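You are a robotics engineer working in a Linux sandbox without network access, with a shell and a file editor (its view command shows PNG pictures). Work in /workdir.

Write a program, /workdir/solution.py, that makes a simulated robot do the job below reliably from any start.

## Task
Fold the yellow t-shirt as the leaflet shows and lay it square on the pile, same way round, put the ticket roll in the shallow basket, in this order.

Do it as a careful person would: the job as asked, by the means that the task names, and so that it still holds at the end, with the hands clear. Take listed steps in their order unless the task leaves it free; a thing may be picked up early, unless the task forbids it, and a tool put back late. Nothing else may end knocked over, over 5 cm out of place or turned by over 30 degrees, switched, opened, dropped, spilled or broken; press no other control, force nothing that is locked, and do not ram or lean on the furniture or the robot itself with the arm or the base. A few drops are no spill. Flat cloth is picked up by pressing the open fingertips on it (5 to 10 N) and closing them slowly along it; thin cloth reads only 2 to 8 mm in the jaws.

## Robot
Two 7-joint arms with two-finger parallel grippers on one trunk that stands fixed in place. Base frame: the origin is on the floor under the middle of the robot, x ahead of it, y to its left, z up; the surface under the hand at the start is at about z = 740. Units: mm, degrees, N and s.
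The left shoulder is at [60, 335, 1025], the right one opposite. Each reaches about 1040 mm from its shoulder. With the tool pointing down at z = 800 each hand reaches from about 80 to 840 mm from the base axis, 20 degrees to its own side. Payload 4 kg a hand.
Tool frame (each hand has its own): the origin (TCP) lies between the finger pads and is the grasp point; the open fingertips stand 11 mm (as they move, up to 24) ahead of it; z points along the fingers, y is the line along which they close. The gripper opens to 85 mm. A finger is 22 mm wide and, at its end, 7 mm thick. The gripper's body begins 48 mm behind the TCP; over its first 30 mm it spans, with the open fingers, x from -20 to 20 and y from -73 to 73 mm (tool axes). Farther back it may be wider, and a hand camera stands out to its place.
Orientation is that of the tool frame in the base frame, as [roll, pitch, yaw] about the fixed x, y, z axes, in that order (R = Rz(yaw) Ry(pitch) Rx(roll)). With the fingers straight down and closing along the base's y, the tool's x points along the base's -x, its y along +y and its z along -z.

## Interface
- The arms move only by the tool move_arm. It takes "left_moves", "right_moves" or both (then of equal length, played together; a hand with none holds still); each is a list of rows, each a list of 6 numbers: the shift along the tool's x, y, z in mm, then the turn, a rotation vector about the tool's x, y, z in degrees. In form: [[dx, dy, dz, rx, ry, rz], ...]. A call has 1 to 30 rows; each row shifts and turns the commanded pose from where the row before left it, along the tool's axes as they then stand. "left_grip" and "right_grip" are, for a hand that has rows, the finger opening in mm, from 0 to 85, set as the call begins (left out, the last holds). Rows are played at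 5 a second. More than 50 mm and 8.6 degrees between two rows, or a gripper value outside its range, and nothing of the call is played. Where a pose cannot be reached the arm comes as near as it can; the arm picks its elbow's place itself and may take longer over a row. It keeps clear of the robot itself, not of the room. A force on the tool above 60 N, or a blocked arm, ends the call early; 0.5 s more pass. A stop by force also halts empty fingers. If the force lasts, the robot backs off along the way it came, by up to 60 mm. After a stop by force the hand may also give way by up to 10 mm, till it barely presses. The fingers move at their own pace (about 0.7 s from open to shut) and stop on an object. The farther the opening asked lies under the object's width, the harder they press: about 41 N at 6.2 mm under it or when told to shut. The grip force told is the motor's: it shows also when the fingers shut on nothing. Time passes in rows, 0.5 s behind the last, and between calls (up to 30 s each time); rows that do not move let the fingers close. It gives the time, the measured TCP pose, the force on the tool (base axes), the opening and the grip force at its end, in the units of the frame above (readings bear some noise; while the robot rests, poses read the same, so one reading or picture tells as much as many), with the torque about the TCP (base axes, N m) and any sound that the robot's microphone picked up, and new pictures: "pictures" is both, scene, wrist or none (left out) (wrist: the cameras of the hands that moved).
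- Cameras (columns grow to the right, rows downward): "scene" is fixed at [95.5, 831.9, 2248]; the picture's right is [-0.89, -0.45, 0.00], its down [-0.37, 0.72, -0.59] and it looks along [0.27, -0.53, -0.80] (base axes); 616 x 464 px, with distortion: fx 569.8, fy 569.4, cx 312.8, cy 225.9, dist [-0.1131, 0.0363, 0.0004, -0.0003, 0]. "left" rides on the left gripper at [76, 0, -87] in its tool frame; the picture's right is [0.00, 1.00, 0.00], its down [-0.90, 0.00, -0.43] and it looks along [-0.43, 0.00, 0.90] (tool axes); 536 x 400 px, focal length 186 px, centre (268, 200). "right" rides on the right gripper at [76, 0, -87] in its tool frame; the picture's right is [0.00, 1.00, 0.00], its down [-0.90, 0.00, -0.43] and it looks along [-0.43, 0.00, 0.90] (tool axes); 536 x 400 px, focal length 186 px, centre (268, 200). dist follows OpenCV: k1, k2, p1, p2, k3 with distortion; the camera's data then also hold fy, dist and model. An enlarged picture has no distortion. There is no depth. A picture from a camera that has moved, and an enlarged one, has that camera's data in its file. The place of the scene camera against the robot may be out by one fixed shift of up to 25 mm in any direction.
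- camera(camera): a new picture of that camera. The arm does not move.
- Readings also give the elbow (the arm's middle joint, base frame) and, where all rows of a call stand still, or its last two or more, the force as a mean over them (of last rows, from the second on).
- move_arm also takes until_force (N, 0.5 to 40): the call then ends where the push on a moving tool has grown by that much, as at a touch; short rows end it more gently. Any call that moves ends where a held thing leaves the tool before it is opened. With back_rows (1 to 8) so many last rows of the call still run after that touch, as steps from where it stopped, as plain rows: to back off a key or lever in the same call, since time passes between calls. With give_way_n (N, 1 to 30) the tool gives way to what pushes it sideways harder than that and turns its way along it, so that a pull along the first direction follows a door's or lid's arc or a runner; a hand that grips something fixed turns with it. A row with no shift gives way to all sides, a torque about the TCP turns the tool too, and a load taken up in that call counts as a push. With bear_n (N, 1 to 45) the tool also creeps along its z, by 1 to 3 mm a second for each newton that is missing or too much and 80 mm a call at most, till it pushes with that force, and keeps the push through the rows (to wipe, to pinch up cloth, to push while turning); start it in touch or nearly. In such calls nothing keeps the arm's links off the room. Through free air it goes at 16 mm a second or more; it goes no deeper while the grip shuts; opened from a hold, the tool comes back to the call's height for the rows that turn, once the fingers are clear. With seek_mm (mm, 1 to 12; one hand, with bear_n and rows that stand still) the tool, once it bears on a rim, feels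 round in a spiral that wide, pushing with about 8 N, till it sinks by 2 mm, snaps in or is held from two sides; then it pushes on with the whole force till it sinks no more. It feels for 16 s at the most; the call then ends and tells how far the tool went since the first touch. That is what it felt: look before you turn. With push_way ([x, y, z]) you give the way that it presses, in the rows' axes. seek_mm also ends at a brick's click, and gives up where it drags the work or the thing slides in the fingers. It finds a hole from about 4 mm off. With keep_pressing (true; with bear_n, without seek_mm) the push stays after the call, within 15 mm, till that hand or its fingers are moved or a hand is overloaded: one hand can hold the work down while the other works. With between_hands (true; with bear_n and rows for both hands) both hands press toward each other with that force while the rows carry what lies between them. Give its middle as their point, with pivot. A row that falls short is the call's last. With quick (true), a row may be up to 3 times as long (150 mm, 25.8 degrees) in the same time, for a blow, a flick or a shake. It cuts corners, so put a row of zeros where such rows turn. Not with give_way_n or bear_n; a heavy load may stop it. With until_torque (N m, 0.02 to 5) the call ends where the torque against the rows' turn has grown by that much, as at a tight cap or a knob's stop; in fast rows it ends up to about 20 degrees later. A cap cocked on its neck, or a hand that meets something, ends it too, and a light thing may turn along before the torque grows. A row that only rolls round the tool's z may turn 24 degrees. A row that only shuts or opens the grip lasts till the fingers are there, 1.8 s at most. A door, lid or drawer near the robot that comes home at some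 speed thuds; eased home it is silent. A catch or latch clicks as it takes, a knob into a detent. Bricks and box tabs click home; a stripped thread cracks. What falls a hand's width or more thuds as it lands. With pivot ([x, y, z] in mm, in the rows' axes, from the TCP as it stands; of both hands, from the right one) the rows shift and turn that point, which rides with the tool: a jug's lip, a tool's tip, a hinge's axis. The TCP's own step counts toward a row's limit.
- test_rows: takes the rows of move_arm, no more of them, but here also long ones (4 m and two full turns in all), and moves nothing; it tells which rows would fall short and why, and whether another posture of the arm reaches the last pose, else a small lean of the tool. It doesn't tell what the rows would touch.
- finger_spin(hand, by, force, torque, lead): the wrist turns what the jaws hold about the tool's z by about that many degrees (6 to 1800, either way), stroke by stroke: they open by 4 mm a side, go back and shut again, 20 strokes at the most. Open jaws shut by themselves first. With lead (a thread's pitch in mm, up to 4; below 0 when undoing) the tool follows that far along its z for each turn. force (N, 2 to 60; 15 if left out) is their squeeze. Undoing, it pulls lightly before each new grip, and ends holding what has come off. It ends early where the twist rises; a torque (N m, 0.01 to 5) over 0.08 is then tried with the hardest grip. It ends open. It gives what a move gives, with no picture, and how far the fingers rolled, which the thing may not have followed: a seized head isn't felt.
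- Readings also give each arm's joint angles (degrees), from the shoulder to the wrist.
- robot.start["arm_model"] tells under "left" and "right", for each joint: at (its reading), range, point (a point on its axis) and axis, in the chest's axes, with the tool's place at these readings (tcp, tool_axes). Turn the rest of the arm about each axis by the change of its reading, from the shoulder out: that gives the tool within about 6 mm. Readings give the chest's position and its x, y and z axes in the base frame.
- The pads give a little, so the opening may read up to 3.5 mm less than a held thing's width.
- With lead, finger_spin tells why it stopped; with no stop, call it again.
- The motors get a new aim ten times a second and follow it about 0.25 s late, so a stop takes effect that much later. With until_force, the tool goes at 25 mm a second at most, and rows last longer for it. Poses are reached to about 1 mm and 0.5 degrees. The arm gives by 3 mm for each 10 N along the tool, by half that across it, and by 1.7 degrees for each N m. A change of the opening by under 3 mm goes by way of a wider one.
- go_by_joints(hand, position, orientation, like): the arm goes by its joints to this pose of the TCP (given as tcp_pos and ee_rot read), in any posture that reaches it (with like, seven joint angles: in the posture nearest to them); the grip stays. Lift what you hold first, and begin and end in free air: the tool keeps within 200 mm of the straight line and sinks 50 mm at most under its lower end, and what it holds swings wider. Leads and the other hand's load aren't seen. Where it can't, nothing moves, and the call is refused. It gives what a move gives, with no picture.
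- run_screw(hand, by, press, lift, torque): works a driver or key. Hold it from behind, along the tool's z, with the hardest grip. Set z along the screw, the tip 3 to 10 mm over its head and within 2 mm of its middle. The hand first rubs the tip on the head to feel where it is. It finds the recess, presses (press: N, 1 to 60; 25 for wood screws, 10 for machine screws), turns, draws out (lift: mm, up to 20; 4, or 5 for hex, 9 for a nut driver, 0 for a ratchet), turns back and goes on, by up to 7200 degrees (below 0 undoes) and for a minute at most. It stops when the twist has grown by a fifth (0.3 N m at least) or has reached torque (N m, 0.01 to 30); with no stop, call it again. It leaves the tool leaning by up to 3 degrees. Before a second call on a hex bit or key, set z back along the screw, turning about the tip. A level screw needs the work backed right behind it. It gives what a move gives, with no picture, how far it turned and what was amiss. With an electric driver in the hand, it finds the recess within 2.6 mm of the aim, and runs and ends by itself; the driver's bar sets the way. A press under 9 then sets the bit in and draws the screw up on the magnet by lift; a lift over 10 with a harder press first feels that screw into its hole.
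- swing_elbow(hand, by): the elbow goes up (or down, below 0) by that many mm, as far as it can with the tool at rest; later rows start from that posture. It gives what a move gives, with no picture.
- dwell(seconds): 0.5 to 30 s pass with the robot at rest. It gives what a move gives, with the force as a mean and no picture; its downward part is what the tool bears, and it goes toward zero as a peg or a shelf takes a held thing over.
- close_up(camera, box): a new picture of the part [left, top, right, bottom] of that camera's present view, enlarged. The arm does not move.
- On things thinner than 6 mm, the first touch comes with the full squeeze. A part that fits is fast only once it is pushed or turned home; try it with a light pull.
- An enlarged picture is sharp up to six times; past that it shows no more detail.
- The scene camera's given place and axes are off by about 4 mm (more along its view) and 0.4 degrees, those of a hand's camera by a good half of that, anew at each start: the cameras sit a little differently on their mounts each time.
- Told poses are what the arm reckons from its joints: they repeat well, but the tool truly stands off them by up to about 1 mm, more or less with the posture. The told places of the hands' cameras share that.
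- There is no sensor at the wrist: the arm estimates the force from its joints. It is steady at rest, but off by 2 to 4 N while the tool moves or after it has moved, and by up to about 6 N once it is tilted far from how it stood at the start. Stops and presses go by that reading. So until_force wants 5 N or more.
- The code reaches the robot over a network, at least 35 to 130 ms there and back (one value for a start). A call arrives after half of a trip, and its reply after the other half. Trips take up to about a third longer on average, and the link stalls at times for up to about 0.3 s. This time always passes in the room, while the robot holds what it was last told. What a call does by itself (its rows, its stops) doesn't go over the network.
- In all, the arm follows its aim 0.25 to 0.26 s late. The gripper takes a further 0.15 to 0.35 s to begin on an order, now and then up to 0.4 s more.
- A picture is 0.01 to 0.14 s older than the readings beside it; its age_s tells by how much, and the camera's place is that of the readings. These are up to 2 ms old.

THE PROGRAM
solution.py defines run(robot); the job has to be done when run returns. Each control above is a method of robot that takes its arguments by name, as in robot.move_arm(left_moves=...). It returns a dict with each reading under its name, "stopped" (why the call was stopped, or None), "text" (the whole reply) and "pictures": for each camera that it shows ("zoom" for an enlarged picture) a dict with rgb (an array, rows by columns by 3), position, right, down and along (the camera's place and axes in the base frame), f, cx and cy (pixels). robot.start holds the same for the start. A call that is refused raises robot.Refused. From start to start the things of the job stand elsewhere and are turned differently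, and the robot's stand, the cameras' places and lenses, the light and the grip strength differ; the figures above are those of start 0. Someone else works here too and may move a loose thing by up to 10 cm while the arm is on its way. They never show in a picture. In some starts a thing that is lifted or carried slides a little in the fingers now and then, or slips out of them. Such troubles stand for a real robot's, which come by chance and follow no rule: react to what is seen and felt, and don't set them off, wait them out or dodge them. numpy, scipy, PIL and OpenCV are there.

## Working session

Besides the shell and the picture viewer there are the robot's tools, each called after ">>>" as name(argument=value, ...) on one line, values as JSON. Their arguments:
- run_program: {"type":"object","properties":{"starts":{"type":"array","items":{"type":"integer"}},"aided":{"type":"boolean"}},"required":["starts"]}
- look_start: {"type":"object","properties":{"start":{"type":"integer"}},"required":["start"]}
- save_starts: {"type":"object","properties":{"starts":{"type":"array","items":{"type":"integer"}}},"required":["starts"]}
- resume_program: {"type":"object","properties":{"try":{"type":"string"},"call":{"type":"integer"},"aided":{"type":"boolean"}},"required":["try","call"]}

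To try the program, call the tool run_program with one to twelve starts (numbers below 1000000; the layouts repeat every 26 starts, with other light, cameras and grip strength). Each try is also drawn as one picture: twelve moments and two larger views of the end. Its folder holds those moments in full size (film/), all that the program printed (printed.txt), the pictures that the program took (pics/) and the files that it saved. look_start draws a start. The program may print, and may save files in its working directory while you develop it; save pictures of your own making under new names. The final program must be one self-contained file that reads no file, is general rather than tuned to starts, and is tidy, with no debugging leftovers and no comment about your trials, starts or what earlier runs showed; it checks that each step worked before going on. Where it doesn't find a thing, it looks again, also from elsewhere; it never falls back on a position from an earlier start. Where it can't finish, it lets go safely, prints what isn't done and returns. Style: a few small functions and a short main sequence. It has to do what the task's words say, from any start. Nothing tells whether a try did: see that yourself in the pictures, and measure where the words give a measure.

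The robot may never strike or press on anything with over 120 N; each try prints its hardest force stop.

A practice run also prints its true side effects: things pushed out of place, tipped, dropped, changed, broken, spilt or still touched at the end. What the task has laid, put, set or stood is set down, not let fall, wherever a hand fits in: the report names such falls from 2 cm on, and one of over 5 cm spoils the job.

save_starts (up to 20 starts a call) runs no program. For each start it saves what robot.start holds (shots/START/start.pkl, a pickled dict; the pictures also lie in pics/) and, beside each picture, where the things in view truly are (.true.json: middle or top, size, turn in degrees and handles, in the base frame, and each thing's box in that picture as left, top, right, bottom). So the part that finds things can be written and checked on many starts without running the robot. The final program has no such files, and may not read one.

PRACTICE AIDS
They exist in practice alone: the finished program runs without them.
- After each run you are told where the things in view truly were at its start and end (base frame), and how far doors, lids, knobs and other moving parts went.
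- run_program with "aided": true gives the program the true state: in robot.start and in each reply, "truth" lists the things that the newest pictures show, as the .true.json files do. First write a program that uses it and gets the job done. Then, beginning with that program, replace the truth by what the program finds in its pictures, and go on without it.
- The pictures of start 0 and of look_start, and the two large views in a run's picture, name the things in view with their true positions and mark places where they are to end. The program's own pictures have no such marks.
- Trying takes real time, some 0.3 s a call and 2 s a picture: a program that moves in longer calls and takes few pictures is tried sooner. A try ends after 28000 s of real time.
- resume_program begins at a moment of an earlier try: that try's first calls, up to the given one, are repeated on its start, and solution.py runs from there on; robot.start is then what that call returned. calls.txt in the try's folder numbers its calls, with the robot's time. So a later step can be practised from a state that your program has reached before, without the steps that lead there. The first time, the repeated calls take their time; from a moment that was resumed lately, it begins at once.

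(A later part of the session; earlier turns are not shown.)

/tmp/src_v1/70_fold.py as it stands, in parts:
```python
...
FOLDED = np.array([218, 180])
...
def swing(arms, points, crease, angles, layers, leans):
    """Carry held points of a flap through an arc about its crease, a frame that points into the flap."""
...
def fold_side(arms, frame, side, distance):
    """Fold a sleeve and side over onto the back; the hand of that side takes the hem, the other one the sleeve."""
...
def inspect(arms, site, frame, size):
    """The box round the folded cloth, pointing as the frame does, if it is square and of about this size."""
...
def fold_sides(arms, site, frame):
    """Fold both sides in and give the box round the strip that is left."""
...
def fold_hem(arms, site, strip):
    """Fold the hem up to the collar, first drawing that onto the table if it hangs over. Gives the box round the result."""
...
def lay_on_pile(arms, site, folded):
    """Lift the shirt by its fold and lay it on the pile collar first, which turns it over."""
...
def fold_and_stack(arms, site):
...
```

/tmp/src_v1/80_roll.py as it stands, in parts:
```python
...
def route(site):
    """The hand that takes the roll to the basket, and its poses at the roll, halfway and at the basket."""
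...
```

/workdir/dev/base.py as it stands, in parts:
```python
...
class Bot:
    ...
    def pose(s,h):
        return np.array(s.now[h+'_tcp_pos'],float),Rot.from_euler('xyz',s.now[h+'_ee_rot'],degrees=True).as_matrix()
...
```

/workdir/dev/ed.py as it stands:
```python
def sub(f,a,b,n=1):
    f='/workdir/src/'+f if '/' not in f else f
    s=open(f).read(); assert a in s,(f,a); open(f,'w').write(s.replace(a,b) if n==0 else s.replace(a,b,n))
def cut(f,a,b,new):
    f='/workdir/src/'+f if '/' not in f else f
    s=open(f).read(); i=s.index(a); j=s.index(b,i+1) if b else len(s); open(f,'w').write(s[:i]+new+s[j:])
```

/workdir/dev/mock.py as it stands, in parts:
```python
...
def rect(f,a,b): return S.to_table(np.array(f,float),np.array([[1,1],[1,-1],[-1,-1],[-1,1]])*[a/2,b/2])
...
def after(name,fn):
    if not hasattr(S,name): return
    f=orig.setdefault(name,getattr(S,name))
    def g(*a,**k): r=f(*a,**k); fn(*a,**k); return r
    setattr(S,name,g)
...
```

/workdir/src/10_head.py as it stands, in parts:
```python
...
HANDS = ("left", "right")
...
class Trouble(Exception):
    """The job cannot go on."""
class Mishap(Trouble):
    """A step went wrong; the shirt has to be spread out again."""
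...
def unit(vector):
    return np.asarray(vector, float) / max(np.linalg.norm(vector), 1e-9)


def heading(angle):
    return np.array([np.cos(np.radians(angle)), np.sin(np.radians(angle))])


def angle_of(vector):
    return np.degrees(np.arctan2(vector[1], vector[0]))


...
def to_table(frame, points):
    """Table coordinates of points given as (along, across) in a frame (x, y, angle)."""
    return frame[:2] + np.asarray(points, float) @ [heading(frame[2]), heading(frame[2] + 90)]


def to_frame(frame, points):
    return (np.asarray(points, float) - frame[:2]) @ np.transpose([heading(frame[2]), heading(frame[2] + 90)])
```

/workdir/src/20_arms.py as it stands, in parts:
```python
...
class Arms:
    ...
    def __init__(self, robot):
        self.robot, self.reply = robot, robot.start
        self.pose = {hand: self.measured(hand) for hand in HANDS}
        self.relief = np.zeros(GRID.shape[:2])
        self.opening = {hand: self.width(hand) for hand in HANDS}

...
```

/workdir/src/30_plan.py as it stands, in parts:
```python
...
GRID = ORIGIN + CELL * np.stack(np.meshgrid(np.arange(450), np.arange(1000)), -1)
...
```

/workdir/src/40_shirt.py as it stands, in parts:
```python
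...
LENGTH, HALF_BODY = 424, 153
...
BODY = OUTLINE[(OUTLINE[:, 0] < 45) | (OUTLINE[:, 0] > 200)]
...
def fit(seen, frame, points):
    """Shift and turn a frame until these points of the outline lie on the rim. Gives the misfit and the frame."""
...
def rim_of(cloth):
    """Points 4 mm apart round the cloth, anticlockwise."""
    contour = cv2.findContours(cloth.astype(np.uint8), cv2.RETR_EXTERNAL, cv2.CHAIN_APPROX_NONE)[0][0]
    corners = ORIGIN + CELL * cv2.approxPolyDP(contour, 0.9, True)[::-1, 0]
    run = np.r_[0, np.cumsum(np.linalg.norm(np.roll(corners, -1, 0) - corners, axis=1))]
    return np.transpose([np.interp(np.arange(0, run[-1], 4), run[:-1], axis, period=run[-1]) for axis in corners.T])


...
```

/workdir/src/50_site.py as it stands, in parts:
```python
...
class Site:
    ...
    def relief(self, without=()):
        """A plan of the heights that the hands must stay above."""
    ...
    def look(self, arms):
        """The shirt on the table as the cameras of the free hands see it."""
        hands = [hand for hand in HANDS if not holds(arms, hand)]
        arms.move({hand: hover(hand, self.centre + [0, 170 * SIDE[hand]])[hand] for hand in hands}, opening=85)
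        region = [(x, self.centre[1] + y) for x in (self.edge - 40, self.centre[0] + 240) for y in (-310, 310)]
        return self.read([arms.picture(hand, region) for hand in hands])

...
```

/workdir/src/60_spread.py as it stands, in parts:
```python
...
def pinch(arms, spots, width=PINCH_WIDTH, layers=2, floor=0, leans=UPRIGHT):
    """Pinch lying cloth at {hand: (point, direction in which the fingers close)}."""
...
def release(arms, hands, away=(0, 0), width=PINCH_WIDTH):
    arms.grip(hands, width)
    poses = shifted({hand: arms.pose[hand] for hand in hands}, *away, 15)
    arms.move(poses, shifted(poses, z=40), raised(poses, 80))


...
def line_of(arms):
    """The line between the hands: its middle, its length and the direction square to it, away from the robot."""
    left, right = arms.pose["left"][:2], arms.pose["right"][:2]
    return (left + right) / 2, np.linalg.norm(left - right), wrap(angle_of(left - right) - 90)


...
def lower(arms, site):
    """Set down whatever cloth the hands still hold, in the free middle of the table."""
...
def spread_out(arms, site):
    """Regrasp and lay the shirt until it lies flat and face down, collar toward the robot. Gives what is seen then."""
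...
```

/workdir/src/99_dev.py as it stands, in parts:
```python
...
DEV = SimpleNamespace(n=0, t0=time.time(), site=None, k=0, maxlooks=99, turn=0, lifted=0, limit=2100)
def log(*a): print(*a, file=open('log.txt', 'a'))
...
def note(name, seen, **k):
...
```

```bash
cd /workdir && cat src/70_fold.py src/80_roll.py src/90_main.py src/99_dev.py build.sh exp.py
```

```text
# ---------------------------------------------------------------- folding

FOLDED = np.array([218, 180])
TURNING_LOSS = 18


def swing(arms, points, crease, angles, layers, leans):
    """Carry held points of a flap through an arc about its crease, a frame that points into the flap."""
    stops = []
    for angle in angles:
        stop = {}
        for hand, point in points.items():
            radius, along = to_frame(crease, point)
            out, up = radius * heading(angle) * [1, 0.75] + np.array([TURNING_LOSS, 2 * LAYER * layers]) * angle / 180
            stop[hand] = np.r_[to_table(crease, (out, along)), up + 3]
        stops.append(carrying(arms, stop, leans=leans))
    carry(arms, *stops, step=32)


def fold_side(arms, frame, side, distance):
    """Fold a sleeve and side over onto the back; the hand of that side takes the hem, the other one the sleeve."""
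    near, far = HANDS[::-side]
    points = {near: to_table(frame, (128, side * 206)), far: to_table(frame, (LENGTH - 26, side * (HALF_BODY - 9)))}
    crease = np.r_[to_table(frame, (0, side * distance)), frame[2] + side * 90]
    pinch(arms, {hand: (point, frame[2]) for hand, point in points.items()}, leans={near: (0, 24 * side), far: (0, -12 * side)})
    swing(arms, points, crease, range(30, 181, 30), 2, {near: (0, 36 * side), far: (0, 0)})
    release(arms, HANDS, away=-8 * heading(crease[2]))


def inspect(arms, site, frame, size):
    """The box round the folded cloth, pointing as the frame does, if it is square and of about this size."""
    seen = site.look(arms)
    box = box_round(seen.cloth)
    box.frame[2] = frame[2] + wrap(box.frame[2] - frame[2], 180)
    hidden = max(site.edge - frame[0], 0)
    note("box", seen, box=box, fill=area(seen.cloth) / box.size.prod())  # DEV
    if np.any(abs(box.size + [hidden, 0] - size) > 40) or area(seen.cloth) < 0.8 * box.size.prod():
        raise Mishap("a fold did not come out square")
    return box


def fold_sides(arms, site, frame):
    """Fold both sides in and give the box round the strip that is left."""
    fold_side(arms, frame, 1, FOLDED[1] / 2)
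    seen = site.look(arms)
    match, lie = Silhouette(seen.cloth, seen.known).refine(np.r_[frame, 90, FOLDED[1] / 2])
    note("side", seen, fit=(match, lie))  # DEV
    if match < 0.88 or abs(lie[3] - 90) > 7 or abs(lie[4] - FOLDED[1] / 2) > 22:
        raise Mishap("the first side did not fold over")
    fold_side(arms, lie[:3], -1, (1.5 * FOLDED[1] - lie[4]) / 2)
    return inspect(arms, site, lie[:3], [LENGTH, FOLDED[1]])


def far_corners(box, inset):
    return {hand: to_table(box.frame, (box.size / 2 - inset) * [1, SIDE[hand]]) for hand in HANDS}


def collar_beyond(arms, crease):
    """How far the collar lies from the crease, as seen past the fingers while they hold the hem over it."""
    along, across = np.moveaxis(to_frame(crease, GRID), -1, 0)
    window = (abs(across) < 80) & (abs(along + FOLDED[0]) < 60)
    cloth = np.any([plan(arms.picture(hand), 4, lowest=1).yellow for hand in HANDS], 0)
    cloth = grow(grow(cloth & window, -3), 3)
    return -np.sort(along[cloth])[20] if area(cloth) > 400 else FOLDED[0]


def fold_hem(arms, site, strip):
    """Fold the hem up to the collar, first drawing that onto the table if it hangs over. Gives the box round the result."""
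    facing, forward = strip.frame[2], dict(left=(25, -8), right=(25, 8))
    points = far_corners(strip, [12, 22])
    collar = to_table(strip.frame, (strip.size[0] / 2 - LENGTH, 0))
    pinch(arms, {hand: (point, facing + 90) for hand, point in points.items()}, layers=4, leans=dict.fromkeys(HANDS, (6, 0)))
    if pull := max(site.edge + 15 - collar[0], 0):
        carry(arms, carrying(arms, {hand: np.r_[point + 0.55 * pull * heading(facing), pull + 15] for hand, point in points.items()}))
    points = {hand: point + pull * heading(facing) for hand, point in points.items()}
    crease = np.r_[collar + (pull + FOLDED[0] - 4) * heading(facing), facing]
    swing(arms, points, crease, (45, 80, 120), 4, forward)
    slid = (FOLDED[0] - 4 - collar_beyond(arms, crease)) * heading(facing)
    log("## slid", slid, "pull", pull)  # DEV
    swing(arms, {hand: point + slid for hand, point in points.items()}, crease + [*slid, 0], (150, 180), 4, forward)
    release(arms, HANDS, away=-8 * heading(facing))
    return inspect(arms, site, crease, FOLDED)


def lay_on_pile(arms, site, folded):
    """Lift the shirt by its fold and lay it on the pile collar first, which turns it over."""
    facing = folded.frame[2]
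    if DEV.turn == 0:
        pinch(arms, {hand: (point, facing + 90) for hand, point in far_corners(folded, [12, 22]).items()}, layers=8, leans=dict.fromkeys(HANDS, (-25, 0)))
    else:
        pinch(arms, {hand: (point, facing) for hand, point in far_corners(folded, [18, 18]).items()}, layers=8)
    middle, span, _ = line_of(arms)
    pile = site.pile.frame
    turned = wrap(pile[2] - 180)
    high = FOLDED[0] + PILE_HEIGHT + 15
    lift = [abreast(middle - back * heading(facing), height, span, facing) for back, height in [(50, 90), (110, high)]]
    lay = [abreast(to_table(pile, (FOLDED[0] / 2 - 12 - back, 0)), height, span, turned)
           for back, height in [(215, high), (170, 200), (70, PILE_HEIGHT + 55), (0, PILE_HEIGHT + 16)]]
    carry(arms, *[carrying(arms, stop) for stop in lift],
          *[carrying(arms, stop, turn=turned - facing, leans=dict(left=(30, -8), right=(30, 8))) for stop in lay], step=32)
    release(arms, HANDS, away=10 * heading(pile[2]))
    arms.move({**hover("left", site.centre + [0, 170]), **hover("right", pile, 290)}, opening=85)
    picture = arms.picture("right", pile[:2] + [[-170, -170], [-170, 170], [170, 170], [170, -170]])
    note_pile(picture, site)  # DEV


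def fold_and_stack(arms, site):
    for _ in range(14):
        try:
            if (frame := spread_out(arms, site)) is not None:
                lay_on_pile(arms, site, fold_hem(arms, site, fold_sides(arms, site, frame)))
                return
        except Mishap as mishap:
            log("!! MISHAP", mishap)  # DEV
            lower(arms, site)
    raise Trouble("the shirt did not come out neatly folded")


# ---------------------------------------------------------------- the ticket roll

ROLL_GRASP_HEIGHT = 10


def reaching(hand, point, lean):
    """A pose with the finger pads round a roll at this point, leaning by so much, if possible away from the shoulder."""
    for swivel in (0, 15, -15, 30, -30, 45, -45, 60, -60):
        yaw = angle_of(point - SHOULDER[hand][:2]) + swivel
        pose = {hand: np.r_[point + 12 * np.sin(np.radians(lean)) * heading(yaw), ROLL_GRASP_HEIGHT, yaw, lean * heading(yaw)]}
        if arm_shape(hand, np.array([pose[hand], raised(pose, 100)[hand]]))[0].all():
            return pose
    return None


def route(site):
    """The hand that takes the roll to the basket, and its poses at the roll, halfway and at the basket."""
    roll, basket = site.roll.frame[:2], site.basket.frame[:2]
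    halfway = np.array([site.centre[0] + 40, 0.75 * roll[1] + 0.25 * basket[1]])
    for lean in range(24, 58, 3):
        for hand in HANDS[::-1]:
            if all(poses := [reaching(hand, point, lean) for point in (roll, halfway, basket)]):
                return hand, poses
    raise Trouble("no hand reaches both the ticket roll and the basket")


def move_roll(arms, hand, grasp, halfway, place):
    """Carry the roll low over the table and set it down in the middle of the basket."""
    arms.move(raised(grasp, 110), shifted(grasp, z=30), opening=80)
    if arms.move(grasp, step=5, until_force=8):
        arms.grip([hand], ROLL_WIDTH - 8)
    if abs(arms.width(hand) - ROLL_WIDTH) < 6 and arms.move(
            shifted(grasp, z=20), raised(grasp, 85), raised(halfway, 85), raised(place, 85), shifted(place, z=BASKET_FLOOR + 12)):
        arms.move(shifted(place, z=BASKET_FLOOR - 3), step=3, until_force=6)
    arms.grip([hand], 80)
    arms.move(shifted({hand: arms.pose[hand]}, z=35), raised({hand: arms.pose[hand]}, 100))


def put_roll_away(arms, site):
    """Put the roll in the basket, looking afresh each time, until it is seen lying there."""
    for _ in range(6):
        site.roll = site.roll or search(arms, "right", find_roll, "ticket roll", site.pile.frame[:2] + [150, 0])
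        hand = route(site)[0]
        other = HANDS[hand == "left"]
        arms.move(hover(other, (400, 620 * SIDE[other])))
        site.basket = locate(arms, hand, find_basket, "basket", site.basket)
        if (inside := find_roll(site.basket.picture)) and np.all(abs(to_frame(site.basket.frame, inside.frame[:2])) < BASKET_SIZE / 2):
            return
        site.roll = locate(arms, hand, find_roll, "ticket roll", site.roll)
        log("## roll", site.roll.frame, site.roll.size)  # DEV
        if route(site)[0] == hand:
            move_roll(arms, hand, *route(site)[1])
    raise Trouble("the ticket roll could not be put in the basket")


# ---------------------------------------------------------------- the job

def run(robot):
    arms = Arms(robot)
    undone = ["the shirt is not folded on the pile", "the ticket roll is not in the basket"]
    try:
        site = Site(arms)
        take_from_basket(arms, site)
        fold_and_stack(arms, site)
        undone.pop(0)
        put_roll_away(arms, site)
    except (Trouble, robot.Refused) as trouble:
        log(traceback.format_exc())  # DEV
        print(f"Not done: {' and '.join(undone)} ({trouble}).")


# ================= development only
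import os, pickle, time, sys, traceback
np.set_printoptions(precision=1, suppress=True, linewidth=200)
DEV = SimpleNamespace(n=0, t0=time.time(), site=None, k=0, maxlooks=99, turn=0, lifted=0, limit=2100)
def log(*a): print(*a, file=open('log.txt', 'a'))
def show(name, seen, lines=(), pts=()):
    a, b = (seen.views + seen.views)[:2]; w = (a.seen * 1. + b.seen)[..., None]
    im = ((a.rgb * 1. + b.rgb) / np.maximum(w, 1)).astype('u1')[:, :, ::-1]
    im = cv2.resize(np.clip(im * (170 / max(np.percentile(im[a.seen], 75), 1)), 0, 255).astype('u1'), None, fx=2, fy=2)
    P = lambda p: np.round(np.asarray(p) - ORIGIN + .5).astype(np.int32)
    for c in cv2.findContours(seen.cloth.astype('u1'), 0, 1)[0]: cv2.polylines(im, [c * 2], True, (0, 0, 0), 1)
    for l, c in lines: cv2.polylines(im, [P(l)], True, c, 1)
    for p in pts: cv2.circle(im, tuple(map(int, P(p))), 4, (255, 0, 255), -1)
    c = GRID[seen.cloth].mean(0); y = int(np.clip(c[1] + 1000, 330, 1670)); x = int(DEV.site.edge - 200)
    cv2.imwrite(name + '.png', im[y - 330:y + 330, x:x + 520].transpose(1, 0, 2)[::-1, ::-1])
def note(name, seen, **k):
    DEV.k += 1; n = f'n{DEV.n:03d}_{name}'; lines = []
    if 'hem' in k: k['hem'] = (k['hem'].amiss, getattr(k['hem'], 'frame', None))
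    log('##', n, 'area', area(seen.cloth), 'print', seen.print_shown, {a: (round(b[0], 3), b[1]) if isinstance(b, tuple) else (b.frame, b.size) if hasattr(b, 'frame') else b for a, b in k.items()})
    for (a, b), c in zip(k.items(), [(0, 200, 0), (0, 0, 255), (255, 0, 0)]):
        if isinstance(b, tuple) and b[1] is not None: lines += [(to_table(b[1], OUTLINE), c)]
        elif hasattr(b, 'frame'): lines.append((corners_of(b), c))
    show(n, seen, lines)
    pickle.dump(dict(pictures=seen.pictures, k=k, site={a: getattr(DEV.site, a) for a in ('basket', 'pile', 'roll', 'edge', 'leaflet')}), open(n + '.pkl', 'wb'))
    if DEV.k >= DEV.maxlooks: raise StopIteration
def note_pile(picture, site):
    v = plan(picture, PILE_HEIGHT + 8)
    note('pile', SimpleNamespace(cloth=blobs(v.yellow, 500)[0], views=[v], pictures=[picture], print_shown=area(v.pink)), pile=site.pile)
_update = Site.update
def update(self):
    DEV.site = self; _update(self)
    log('## site', self.basket.frame, self.pile.frame, self.pile.size, self.roll and self.roll.frame, self.edge, self.leaflet, 'spread', self.spread)
Site.update = update
def load_site(f):
    d = pickle.load(open(f, 'rb')); s = Site.__new__(Site); s.__dict__.update(d['site']); s.update(); return s, d
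def ticket(n):
    for i in range(99):
        try: os.mkdir(f'/tmp/tk_{n}_{i}'); return i
        except FileExistsError: pass
class Rec:
    def __init__(s, r): s.r = r; s.start = r.start; s.Refused = r.Refused
    def __getattr__(s, name):
        def f(**k):
            if time.time() - DEV.t0 > DEV.limit: raise StopIteration
            n = getattr(s.r, name)(**k); DEV.n += 1
            who = '>'.join(x.name for x in traceback.extract_stack()[-5:-1] if x.name not in ('move', 'run', 'picture', '<module>'))
            if name == 'move_arm':
                log(f"{DEV.n} [{time.time()-DEV.t0:.0f}|{n['clock']}] {who}", *[f"{h[0]}{np.round(n[h+'_tcp_pos']).astype(int)}{np.round(DEV.arms_measure(n, h)[3:]).astype(int)} F{np.round(n[h+'_ft_force']).astype(int)} w{n[h+'_grip_width']}" for h in HANDS if h + '_moves' in k], n['stopped'] or '', f'GUARD {DEV.lifted:.0f}' * bool(DEV.lifted),
                    *['!! ' + l[:200] for l in n['text'].split('\n') if not l.startswith(('left_', 'right_', 'clock', 'chest')) and 'joints allow' not in l and l])
            DEV.lifted = 0
            for t in n.get('truth', []):
                if t['name'] == 'yellow t-shirt' and t['own_corners'] != getattr(DEV, 'tc', 0): DEV.tc = t['own_corners']; log('   truth', np.array(t['own_corners'], int).tolist(), t['neck'], t['lies_open'], t['top_z'])
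            return n
        return f
def _measure(n, h):
    a = Arms.__new__(Arms); a.reply = n; return a.measured(h)
DEV.arms_measure = _measure
_run = run
def run(robot):
    try: (experiment if 'experiment' in globals() else _run)(Rec(robot))
    except StopIteration: pass
    except Exception: log(traceback.format_exc()); print(traceback.format_exc()[-400:])
#!/bin/bash
# ./build.sh [exp.py]  -> dev build ; ./build.sh final -> clean build
cd /workdir
if [ "$1" = final ]; then cat src/[1-8]*.py src/90_main.py | grep -v '# DEV$' > solution.py
else cat src/*.py $1 > solution.py; fi
python3 -m py_compile solution.py
def experiment(robot):
    DEV.turn = ticket('a') % 2; log('## turn', DEV.turn)
    _run(robot)
```

```bash
cd /workdir && cat dev/mock.py dev/mockhooks.py mockall.sh dev/ed.py dev/mm.py lg; ls dev runs; cat /tmp/src_v1/40_shirt.py | head -120
```

```text
"""Kinematic mock: real arm model, ideal shirt drawn as flat polygons. usage: mock.py start [...]"""
import sys,os,json,time; sys.path[:0]=['/workdir','/workdir/dev']
import numpy as np,cv2,kin,solution as S
from scipy.spatial.transform import Rotation as Rot
from scipy.spatial.distance import cdist
LAY={0:((460,148,-102),(451,-505,196),(785,-459),290,(654,-108,-10)),1:((486,384,-90),(489,-315,188),(735,-332),290,(750,60,6)),
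5:((523,93,-121),(541,-553,210),(743,-547),340,(800,-200,0)),6:((629,359,-117),(582,-335,183),(780,-265),390,(844,78,12)),8:((540,227,-89),(481,-388,215),(705,-381),290,(756,-95,5)),
9:((459,107,-97),(458,-502,168),(563,-680),290,(750,-190,-10)),12:((627,152,-55),(570,-680,190),(779,-462),390,(860,-230,0)),15:((399,735,-106),(392,-100,188),(719,-46),240,(642,391,-5)),
17:((464,391,-108),(430,-425,180),(617,-170),290,(711,90,2)),18:((488,194,-112),(435,-590,184),(756,-443),290,(729,-166,2)),19:((481,459,-99),(464,-292,157),(748,-164),290,(713,166,16)),21:((454,466,-62),(441,-305,186),(634,-263),290,(672,111,2))}
def rect(f,a,b): return S.to_table(np.array(f,float),np.array([[1,1],[1,-1],[-1,-1],[-1,1]])*[a/2,b/2])
def disc(c,r): return np.array([c+r*S.heading(a) for a in range(0,360,20)])
class Mock(kin.Dry):
    def __init__(s,i):
        s.L=LAY[i]; s.shirt=None; s.gap=1e9; s.bad=[]; s.roll=np.array(s.L[2],float); s.extra=[]; super().__init__(i)
        for h in S.HANDS: s.start['pictures'][h]=s.render(h)
    def read(s,text=''):
        d=super().read(text); pts=[]
        for h,a in s.arm.items():
            d[h+'_ft_force']=[0,0,0]
        if text: s.bad.append(text.strip()+f'@{S.DEV.n+1}')
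        return d
    def move_arm(s,**k):
        hs=[h for h in S.HANDS if h+'_moves' in k]; n=len(k[hs[0]+'_moves']); assert 0<n<=30
        for h in hs:
            r=np.array(k[h+'_moves']); q=3 if k.get('quick') else 1; assert len(r)==n and np.linalg.norm(r[:,:3],axis=1).max()<=50*q and np.linalg.norm(r[:,3:],axis=1).max()<=8.6*q,(np.linalg.norm(r[:,:3],axis=1).max(),np.linalg.norm(r[:,3:],axis=1).max())
        json.dumps(k)
        for i in range(n):
            d=super().move_arm(**{**k,**{h+'_moves':k[h+'_moves'][i:i+1] for h in hs}}); s.t-=.7
            pts=[]
            for h,a in s.arm.items():
                p,R,P,_=a.fk(a.q); t=p+24*R[:,2]
                pts.append([t-b*R[:,2] for b in(15,70,130,200,270,334)]+[t-115*R[:,2]+75*R[:,0],t-185*R[:,2]+55*R[:,0]]+[P[5]+f*(P[3]-P[5]) for f in(.25,.5,.75,1)]+[P[3]+f*(P[1]-P[3]) for f in(.2,.4,.6)])
            g=(cdist(*pts)-S.GIRTH-S.GIRTH[:,None]).min()
            if g<s.gap: s.gap=g; s.gapat=S.DEV.n+1
            if d['text']: break
            if 'until_force' in k and len(hs)==2 and np.linalg.norm(np.subtract(d['left_tcp_pos'],d['right_tcp_pos']))>s.taut: d['stopped']='force'; break
        s.t+=.7
        return d
    def render(s,h,box=None):
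        a=s.arm[h]; p,R,_,_=a.fk(a.q); c=dict(position=p+R@[76,0,-87],right=R[:,1],down=R@[-.9025,0,-.4307],along=R@[-.4307,0,.9025],f=185.6,cx=268.,cy=200.)
        if box:
            assert box[2]>box[0]+8 and box[3]>box[1]+8
            k=min(536/(box[2]-box[0]),400/(box[3]-box[1])); c.update(f=185.6*k,cx=268+k*(268-(box[0]+box[2])/2),cy=200+k*(200-(box[1]+box[3])/2))
        im=np.full((400,536,3),80,'u1')
        def poly(P,z,col):
            d=np.c_[P,np.full(len(P),740+z)]-c['position']; w=np.maximum(d@c['along'],20)
            cv2.fillPoly(im,[(np.c_[d@c['right']/w*c['f']+c['cx']-.5,d@c['down']/w*c['f']+c['cy']-.5]*16).astype('i4')],col,shift=4)
        B,P,r,e,l=s.L; Y=(180,140,30); K=(200,90,120)
        for x in range(e+50,e+700,100):
            for y in range(int(P[1])-250,B[1]+200,100): poly(rect((x,y,0),100,100),0,(180,178,170))
        for y in(-133,0,133): poly(rect(np.r_[S.to_table(np.array(l,float),(44,y)),l[2]],60,50),68,Y)
        poly(rect(B,236,206),60,(40,70,130)); poly(disc(s.roll,26),26,K)
        for f,z in [(P,36)]+s.extra:
            poly(rect(f,218,180),z,Y); poly(disc(S.to_table(np.array(f,float),(18,0)),30),z,K); poly(rect(np.r_[S.to_table(np.array(f,float),(65,0)),f[2]],30,8),z,(220,220,220))
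        if s.shirt is None: poly(disc(np.array(B[:2]),65),20,Y); poly(disc(S.to_table(np.array(B,float),(-75,-12)),22),20,Y)
        else:
            for q in s.shirt: poly(np.maximum(q,[e,-9999]),4,Y)
        c['rgb']=im; return c
    def camera(s,camera): return {**s.read(),'pictures':{camera:s.render(camera)}}
    def close_up(s,camera,box): return {**s.read(),'pictures':{'zoom':s.render(camera,box)}}
os.makedirs('/tmp/mock'+os.environ.get('M',''),exist_ok=True); os.chdir('/tmp/mock'+os.environ.get('M',''))
orig={}
def after(name,fn):
    if not hasattr(S,name): return
    f=orig.setdefault(name,getattr(S,name))
    def g(*a,**k): r=f(*a,**k); fn(*a,**k); return r
    setattr(S,name,g)
for i in map(int,sys.argv[1:] or LAY):
    os.system('rm -f log.txt n*.png n*.pkl'); m=Mock(i); S.DEV.n=S.DEV.k=0; m.stage=0; m.taut=490
    exec(open('/workdir/dev/mockhooks.py').read())
    t=time.process_time(); S.run(m); os.system(f'cp log.txt /tmp/mocklog{i}.txt'); print(i,'calls',S.DEV.n,'time',round(m.t),'gap',round(m.gap),'@',m.gapat,m.bad,'spread',S.DEV.site.spread,'cpu',round(time.process_time()-t))
def h_trail(arms,site,hand):
    e=arms.pose[hand][:2]; d=S.unit(site.centre-e); m.shirt=[S.to_table(np.r_[e,S.angle_of(d)],[(-10,0),(100,70),(250,80),(400,0),(250,-60),(80,-50)])]
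def h_lay(arms,site,*a,**k):
    mid,span,f=S.line_of(arms); m.stage+=1; m.taut=340
    if m.stage==1:
        a,b=np.array([424,-153.]),np.array([106,230.]); n=S.angle_of(b-a)-90; cr=(n,(a-S.MIDDLE)@S.heading(n)); th=f+180-n
        m.shirt=S.to_table(np.r_[mid,th],S.layers(cr)-(a+b)/2)
    elif m.stage==2: m.shirt=S.to_table(np.r_[mid,f],S.layers((180,140))-[70,0])
    else: m.frame=np.r_[mid-424*S.heading(f),f]; m.shirt=[S.to_table(m.frame,S.OUTLINE)]; m.out=S.OUTLINE.copy()
after('trail',h_trail); after('lift_and_lay',h_lay)

def h_side(arms,frame,side,d):
    m.frame=frame; m.shirt=S.to_table(frame,S.layers((90,90))) if side==1 else [rect(np.r_[S.to_table(frame,(212,0)),frame[2]],424,180)]
def h_fold(arms,pts,crease,angles,layers,leans):
    if layers==4 and 180 in angles: m.shirt=[rect(np.r_[S.to_table(crease,(-105,0)),crease[2]],218,180)]
def h_pile(*a): m.shirt=[]
def h_roll(*a): m.roll=S.DEV.site.basket.frame[:2]
after('fold_side',h_side); after('swing',h_fold); after('lay_on_pile',h_pile); after('move_roll',h_roll); S.DEV.turn=int(os.environ.get('T',0))
S.collar_beyond=lambda *a:214
#!/bin/bash
cd /workdir; export OMP_NUM_THREADS=1 OPENBLAS_NUM_THREADS=1
(M=b python3 dev/mock.py 0 1 5 6 8 9 & python3 dev/mock.py 12 15 17 18 19 21; wait) 2>&1 | cut -c1-300 | tail -30
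def sub(f,a,b,n=1):
    f='/workdir/src/'+f if '/' not in f else f
    s=open(f).read(); assert a in s,(f,a); open(f,'w').write(s.replace(a,b) if n==0 else s.replace(a,b,n))
def cut(f,a,b,new):
    f='/workdir/src/'+f if '/' not in f else f
    s=open(f).read(); i=s.index(a); j=s.index(b,i+1) if b else len(s); open(f,'w').write(s[:i]+new+s[j:])
"""mm.py run_number [cols] [w] [glob]: montage of note pictures of all starts of a run"""
import sys,glob,cv2,numpy as np,os
cols=int(sys.argv[2]) if len(sys.argv)>2 else 6; w=int(sys.argv[3]) if len(sys.argv)>3 else 300; h=w*52//66; pat=sys.argv[4] if len(sys.argv)>4 else 'n*.png'
ims=[]
for d in sorted(glob.glob(f'/workdir/runs/{sys.argv[1]}*')):
    for f in sorted(glob.glob(d+'/'+pat)):
        a=cv2.imread(f); k=min(w/a.shape[1],h/a.shape[0]); a=cv2.resize(a,None,fx=k,fy=k,interpolation=cv2.INTER_AREA)[:h,:w]
        b=np.zeros((h,w,3),'u1'); b[:a.shape[0],:a.shape[1]]=a; b[:,-2:]=0; b[-2:]=0
        cv2.putText(b,d.split('start')[-1]+':'+os.path.basename(f)[1:-4],(3,14),0,.5,(0,0,255),1); ims.append(b)
while len(ims)%cols: ims.append(ims[0]*0)
cv2.imwrite('/workdir/pics/m.png',np.vstack([np.hstack(ims[i:i+cols]) for i in range(0,len(ims),cols)])); print(len(ims))
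#!/bin/bash
# lg run from to
sed -n "/^$2 /,/^$3 /p" /workdir/runs/$1/log.txt | sed 's/array//g; s/  */ /g; s/\[ /[/g; s/the force on the tool//; s/\.0\([],]\)/\1/g; s/, /,/g; s/!! stops so far.*//; s/[a-z_]*>\([a-z_]*>[a-z_]*\)/\1/' | cut -c1-${4:-190}
dev:
base.py
dry.py
ed.py
kin.py
mm.py
mock.py
mockhooks.py
mont.py
t1.py
t2.py
t3.py
t4.py
t5.py
t6.py
truth.pkl
v1.py

runs:
001_start0
004_start1
005_start1
005_start27
005_start53
005_start79
006_start53
007_start53
008_start0
008_start12
008_start15
008_start17
008_start18
008_start19
008_start2
008_start21
008_start5
008_start6
008_start8
008_start9
009_start53
010_start0
010_start1
010_start19
010_start5
010_start6
010_start8
# ---------------------------------------------------------------- the shirt's shape
# Points of the shirt are (along, across), from the middle of the collar toward the hem.

LENGTH, HALF_BODY = 424, 153
HALF_OUTLINE = np.array([(15, 0), (11, 32), (0, 55), (44, 138), (106, 230), (188, 190), (182, 152), (LENGTH, HALF_BODY)])
CORNERS = np.vstack([HALF_OUTLINE, HALF_OUTLINE[::-1] * [1, -1]])
OUTLINE = np.vstack([np.linspace(a, b, int(np.linalg.norm(b - a) // 18) + 1, endpoint=False)
                     for a, b in zip(CORNERS, CORNERS[1:])])
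MIDDLE = np.array([210.0, 0.0])
NO_CREASE = (0, 400)


def beyond(crease, points):
    """How far points lie past a crease (angle of its normal, distance from the shirt's middle)."""
    return ((np.asarray(points) - MIDDLE) @ heading(crease[0]) - crease[1])[..., None]


def creased(crease, points):
    return points - 2 * np.maximum(beyond(crease, points), 0) * heading(crease[0])


def layers(crease):
    """The outlines of the main part and of the flap of a shirt that is doubled over at a crease."""
    past, normal = beyond(crease, OUTLINE), heading(crease[0])
    return np.array([OUTLINE - np.maximum(past, 0) * normal, OUTLINE - (past + np.maximum(past, 0)) * normal])


class Silhouette:
    """Fits lies of the shirt to the cloth seen. A lie is (x, y, angle, crease angle, crease distance)."""

    def __init__(self, cloth, known):
        self.points = GRID[cloth]
        low = np.maximum(cells(self.points.min(0) - 120), 0)
        high = cells(self.points.max(0) + 120)
        window = np.s_[low[1]:high[1]:2, low[0]:high[0]:2]
        self.origin = GRID[low[1], low[0]]
        self.cloth = np.ascontiguousarray(cloth[window], np.uint8)
        self.bare = np.ascontiguousarray((known & ~cloth)[window], np.uint8)
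        self.count = cv2.countNonZero(self.cloth)

    def match(self, lie):
        drawn = np.zeros_like(self.cloth)
        for layer in ((to_table(lie[:3], layers(lie[3:])) - self.origin) * (8 / CELL)).astype(np.int32):
            cv2.fillPoly(drawn, [layer], 1, shift=4)
        covered, wrong = cv2.countNonZero(drawn & self.cloth), cv2.countNonZero(drawn & self.bare)
        return covered / (self.count + 0.85 * wrong + 0.15 * (cv2.countNonZero(drawn) - covered))

    def refine(self, lie, free=5):
        """Climb to the best match, changing the first `free` numbers of the lie."""
        lie, best = np.array(lie, float), self.match(np.array(lie, float))
        for size in (16, 8, 4, 2, 1):
            improved = True
            while improved:
                improved = False
                for change in np.vstack([np.eye(5)[:free], -np.eye(5)[:free]]) * size * [1, 1, 0.3, 0.3, 1]:
                    trial = lie + change
                    trial[:2] += MIDDLE[0] * (heading(lie[2]) - heading(trial[2]))
                    if (score := self.match(trial)) > best:
                        lie, best, improved = trial, score, True
        return best, lie

    def best_of(self, guesses, count, free):
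        ranked = sorted(guesses, key=self.match, reverse=True)
        return max((self.refine(lie, free) for lie in ranked[:count]), key=lambda fit: fit[0])

    def fit_open(self):
        centre = self.points.mean(0)
        return self.best_of([np.r_[centre - MIDDLE[0] * heading(a), a, NO_CREASE] for a in range(-180, 180, 10)], 4, 3)

    def fit_creased(self):
        """The best lie with one crease, which is sought along the longest straight sides of the cloth."""
        hull = cv2.approxPolyDP(cv2.convexHull(self.points.astype(np.float32)), 14, True)[:, 0]
        sides = sorted(zip(hull, np.roll(hull, -1, 0)), key=lambda side: -np.linalg.norm(side[1] - side[0]))
        guesses = []
        for outward in [angle_of(b - a) - 90 for a, b in sides[:3]]:
            seen = to_frame(np.r_[0, 0, outward], hull)
            for crease in [(angle, distance) for angle in range(0, 360, 6) for distance in range(0, 200, 15)]:
                shape = to_frame(np.r_[0, 0, crease[0]], np.vstack(layers(crease)))
                shape = shape[np.r_[beyond(crease, OUTLINE) <= 0, beyond(crease, OUTLINE) > 0][:, 0]]
                if np.all(abs(np.ptp(shape, axis=0) - np.ptp(seen, axis=0)) < [45, 90]):
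                    offset = [seen[:, 0].max() - shape[:, 0].max(),
                              (seen[:, 1].max() + seen[:, 1].min() - shape[:, 1].max() - shape[:, 1].min()) / 2]
                    guesses.append(np.r_[to_table(np.r_[0, 0, outward], offset), outward - crease[0], crease])
        return self.best_of(guesses, 10, 5) if guesses else (0, None)


def lies_alone(lie, point, margin):
    """Whether no other part of the shirt is over or under this point of it."""
    other = layers(lie[3:])[0 if beyond(lie[3:], point) > 0 else 1].astype(np.float32)
    return cv2.contourArea(other) < 500 or cv2.pointPolygonTest(other, tuple(creased(lie[3:], point)), True) < -margin
```

View /workdir/start0/pics/000_scene.png

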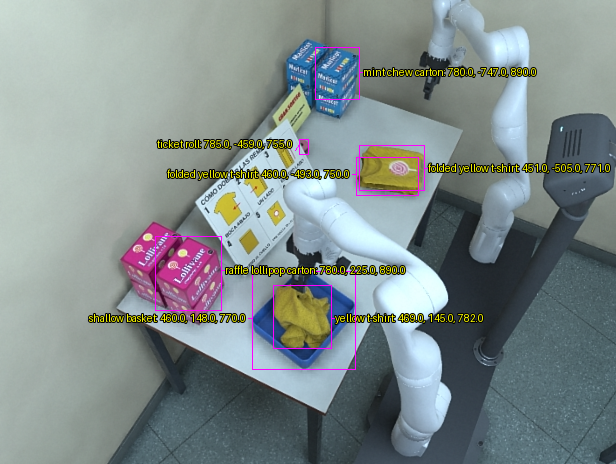

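```bash
cd /workdir && python3 dev/mm.py 010 6 300 && ls runs/010_start1
```

```text
24
calls.txt
film
film.png
log.txt
n031_spread.pkl
n031_spread.png
n042_spread.pkl
n042_spread.png
n054_spread.pkl
n054_spread.png
n072_spread.pkl
n072_spread.png
n083_spread.pkl
n083_spread.png
n094_spread.pkl
n094_spread.png
n105_spread.pkl
n105_spread.png
pics
printed.txt
solution.py
```

View /workdir/pics/m.png

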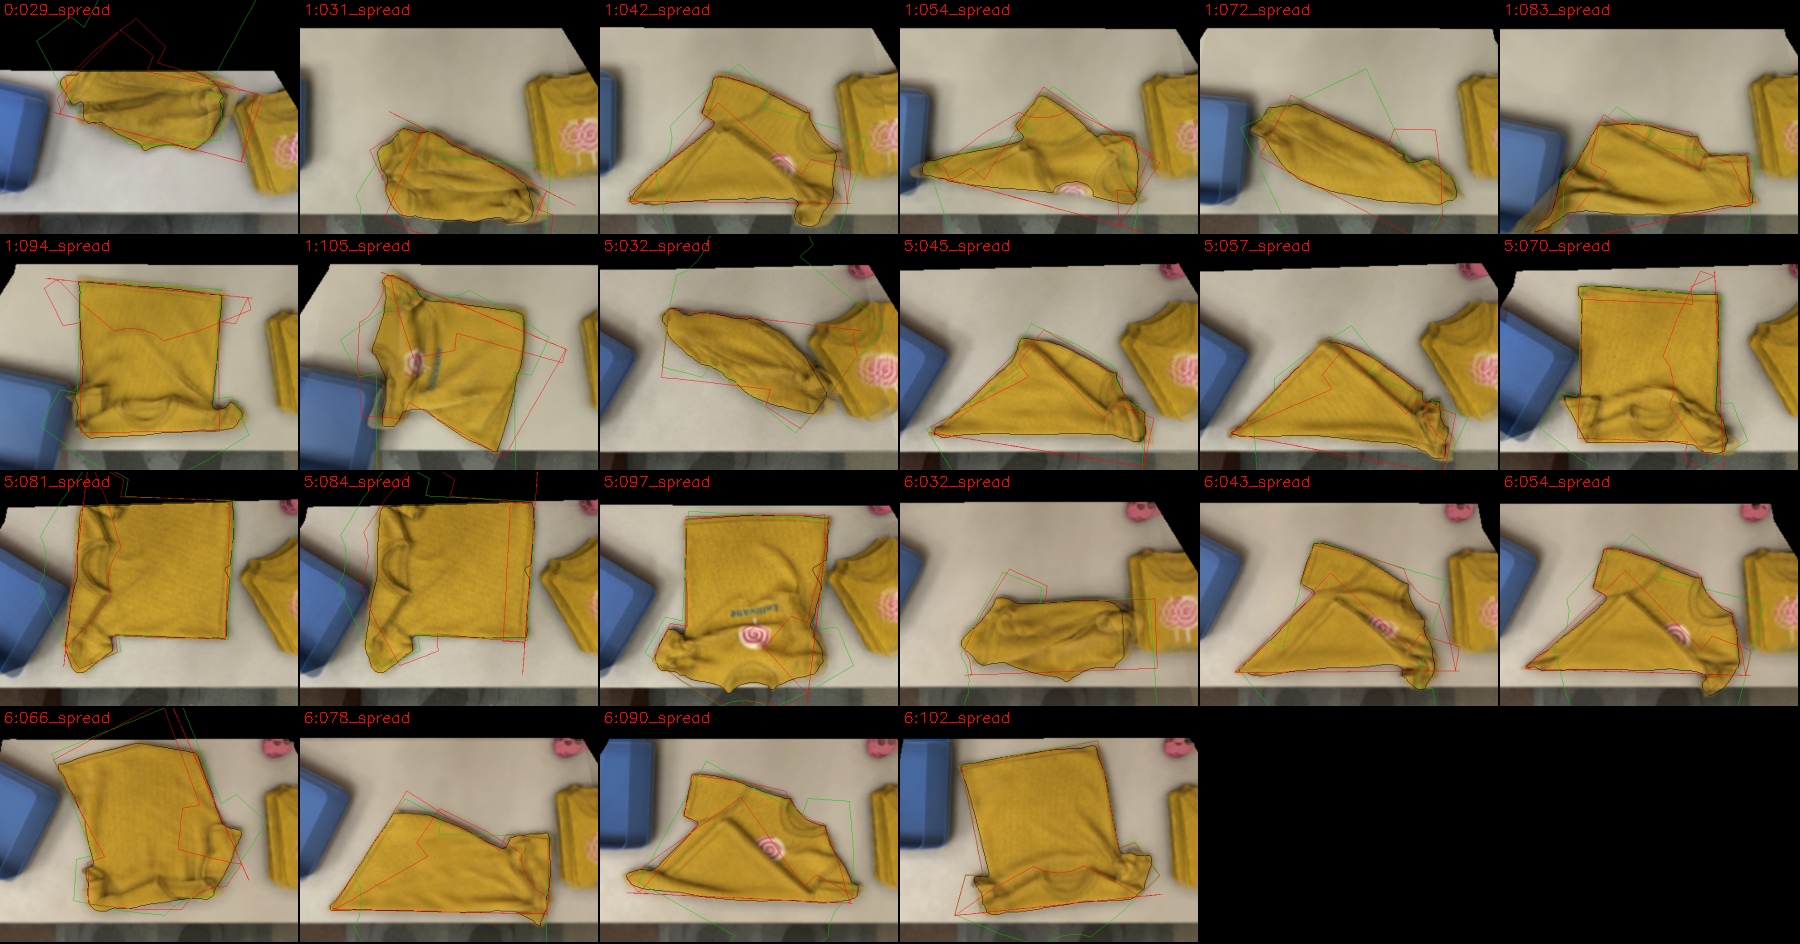

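```bash
cd /workdir && cat > /tmp/e.py <<'EOF'
import sys; sys.path.insert(0,'/workdir/dev')
from ed import *
cut('70_fold.py','def fold_side(','def inspect','''def fold_side(arms, site, seen, frame, side, distance):
    """Fold a sleeve and side over onto the back; the hand of that side takes the hem, the other one the sleeve."""
    near, far = HANDS[::-side]
    cloth = to_frame(frame, GRID[seen.cloth]) * [1, side]
    hem = cloth[np.argmax(cloth.sum(1))] - [26, 9]
    inner = to_frame(frame, GRID[(seen.outside < -11) & (site.room > 18) & (GRID[..., 0] > site.edge + 25)]) * [1, side]
    sleeve = inner[np.argmax(inner[:, 1] - abs(inner[:, 0] - 125))]
    points = {near: to_table(frame, sleeve * [1, side]), far: to_table(frame, hem * [1, side])}
    log("## fold_side", frame, side, distance, hem, sleeve)  # DEV
    crease = np.r_[to_table(frame, (0, side * distance)), frame[2] + side * 90]
    pinch(arms, {hand: (point, frame[2]) for hand, point in points.items()}, leans={near: (0, 24 * side), far: (0, -12 * side)})
    swing(arms, points, crease, range(30, 181, 30), 2, {near: (0, 36 * side), far: (0, 0)})
    release(arms, HANDS, away=-8 * heading(crease[2]))


''')
cut('70_fold.py','def fold_sides(','def far_corners','''def fold_sides(arms, site, seen):
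    """Fold both sides in and give the box round the strip that is left."""
    frame = fit(seen, seen.hem.frame, BODY)[1]
    fold_side(arms, site, seen, frame, 1, FOLDED[1] / 2)
    seen = site.look(arms)
    amiss, frame = fit(seen, frame, BODY[BODY[:, 1] < 60])
    along, across = to_frame(frame, rim_of(seen.cloth)).T
    crease = across[(across > 0) & (abs(along - 250) < 140)]
    note("side", seen, fit=(amiss, frame), crease=np.percentile(crease, [0, 50, 100]))  # DEV
    if amiss > 12 or abs(crease - FOLDED[1] / 2).max() > 30:
        raise Mishap("the first side did not fold over")
    fold_side(arms, site, seen, frame, -1, (1.5 * FOLDED[1] - crease.mean()) / 2)
    return inspect(arms, site, frame, [LENGTH, FOLDED[1]])


''')
cut('70_fold.py','def fold_and_stack',None,'''def fold_and_stack(arms, site):
    for _ in range(8):
        try:
            return lay_on_pile(arms, site, fold_hem(arms, site, fold_sides(arms, site, spread_out(arms, site))))
        except Mishap as mishap:
            log("!! MISHAP", mishap)  # DEV
            lower(arms, site)
    raise Trouble("the shirt did not come out neatly folded")


''')
sub('20_arms.py','self.relief = np.zeros(GRID.shape[:2])','self.relief = np.full(GRID.shape[:2], -50.0)')
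sub('80_roll.py','''        if route(site)[0] == hand:
''','''        arms.relief = site.relief(without=[site.roll, site.basket])
        if route(site)[0] == hand:
''')
sub('99_dev.py','limit=2100','limit=2700')
EOF
python3 /tmp/e.py
cat > dev/mockhooks.py <<'EOF'
def h_trail(arms,site,hand):
    e=arms.pose[hand][:2]; d=S.unit(site.centre-e); m.shirt=[S.to_table(np.r_[e,S.angle_of(d)],[(-10,0),(100,70),(250,80),(400,0),(250,-60),(80,-50)])]
def h_lay(arms,site,*a,**k):
    mid,span,f=S.line_of(arms); m.stage+=1; m.taut=420
    if m.stage==1: m.shirt=[S.to_table(np.r_[mid,f],[(-20,160),(-20,-160),(200,-120),(290,40),(200,80)])]
    else: m.shirt=[S.to_table(np.r_[mid,f],[(-20,160),(-20,-160),(50,-150),(320,-150),(320,150),(50,150)])]
def h_hem(arms,site,*a,**k): m.frame=site.spread+[-5,3,1]; m.shirt=[S.to_table(m.frame,S.OUTLINE)]
after('trail',h_trail); after('lay_lowest_far',h_lay); after('lay_by_hem',h_hem)

def h_side(arms,site,seen,frame,side,d):
    m.frame=frame; m.shirt=[S.to_table(frame,np.minimum(S.OUTLINE,[999,90]))] if side==1 else [rect(np.r_[S.to_table(frame,(212,0)),frame[2]],424,180)]
def h_fold(arms,pts,crease,angles,layers,leans):
    if layers==4 and 180 in angles: m.shirt=[rect(np.r_[S.to_table(crease,(-105,0)),crease[2]],218,180)]
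def h_pile(*a): m.shirt=[]
def h_roll(arms,hand,*a): m.roll=a[-1][hand][:2]
after('fold_side',h_side); after('swing',h_fold); after('lay_on_pile',h_pile); after('move_roll',h_roll); S.DEV.turn=int(os.environ.get('T',0))
S.collar_beyond=lambda *a:214
EOF
./build.sh && time ./mockall.sh
```

```text
12 calls 126 time 199 gap 40 @ 104 [] spread [ 398.  -189.9    0. ] cpu 14
15 calls 121 time 192 gap 2 @ 57 [] spread [194.  249.7  -4. ] cpu 13
17 calls 121 time 192 gap -38 @ 104 [] spread [274. -95.   0.] cpu 17
18 calls 121 time 194 gap 36 @ 80 [] spread [ 280.  -180.2    0. ] cpu 13
19 calls 121 time 189 gap 31 @ 68 [] spread [292.   8.  16.] cpu 15
21 calls 119 time 188 gap 35 @ 77 [] spread [238.  25.   0.] cpu 13
Not done: the shirt is not folded on the pile and the ticket roll is not in the basket (the shirt did not come out neatly folded).
0 calls 666 time 1068 gap -64 @ 581 ['right out of reach row 0 5 1@99', 'right out of reach row 0 4 1@102', 'right out of reach row 0 4 1@179', 'right out of reach row 0 10 2@182', 'right out of reach row 0 13 3@259', 'right out of reach row 0 24 7@262', 'right out of reach row 0 18 4@339', 'right o
1 calls 121 time 190 gap 36 @ 89 [] spread [292.    4.8   4. ] cpu 12
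5 calls 123 time 194 gap 40 @ 101 [] spread [ 338.  -243.2    0. ] cpu 11
6 calls 121 time 191 gap 37 @ 99 [] spread [394. -15.   8.] cpu 11
8 calls 120 time 190 gap 35 @ 78 [] spread [280.  -87.7   0. ] cpu 11
9 calls 125 time 198 gap 35 @ 85 [] spread [ 286.  -191.8  -12. ] cpu 10
real	1m57.438s
user	3m13.410s
sys	0m9.753s
```

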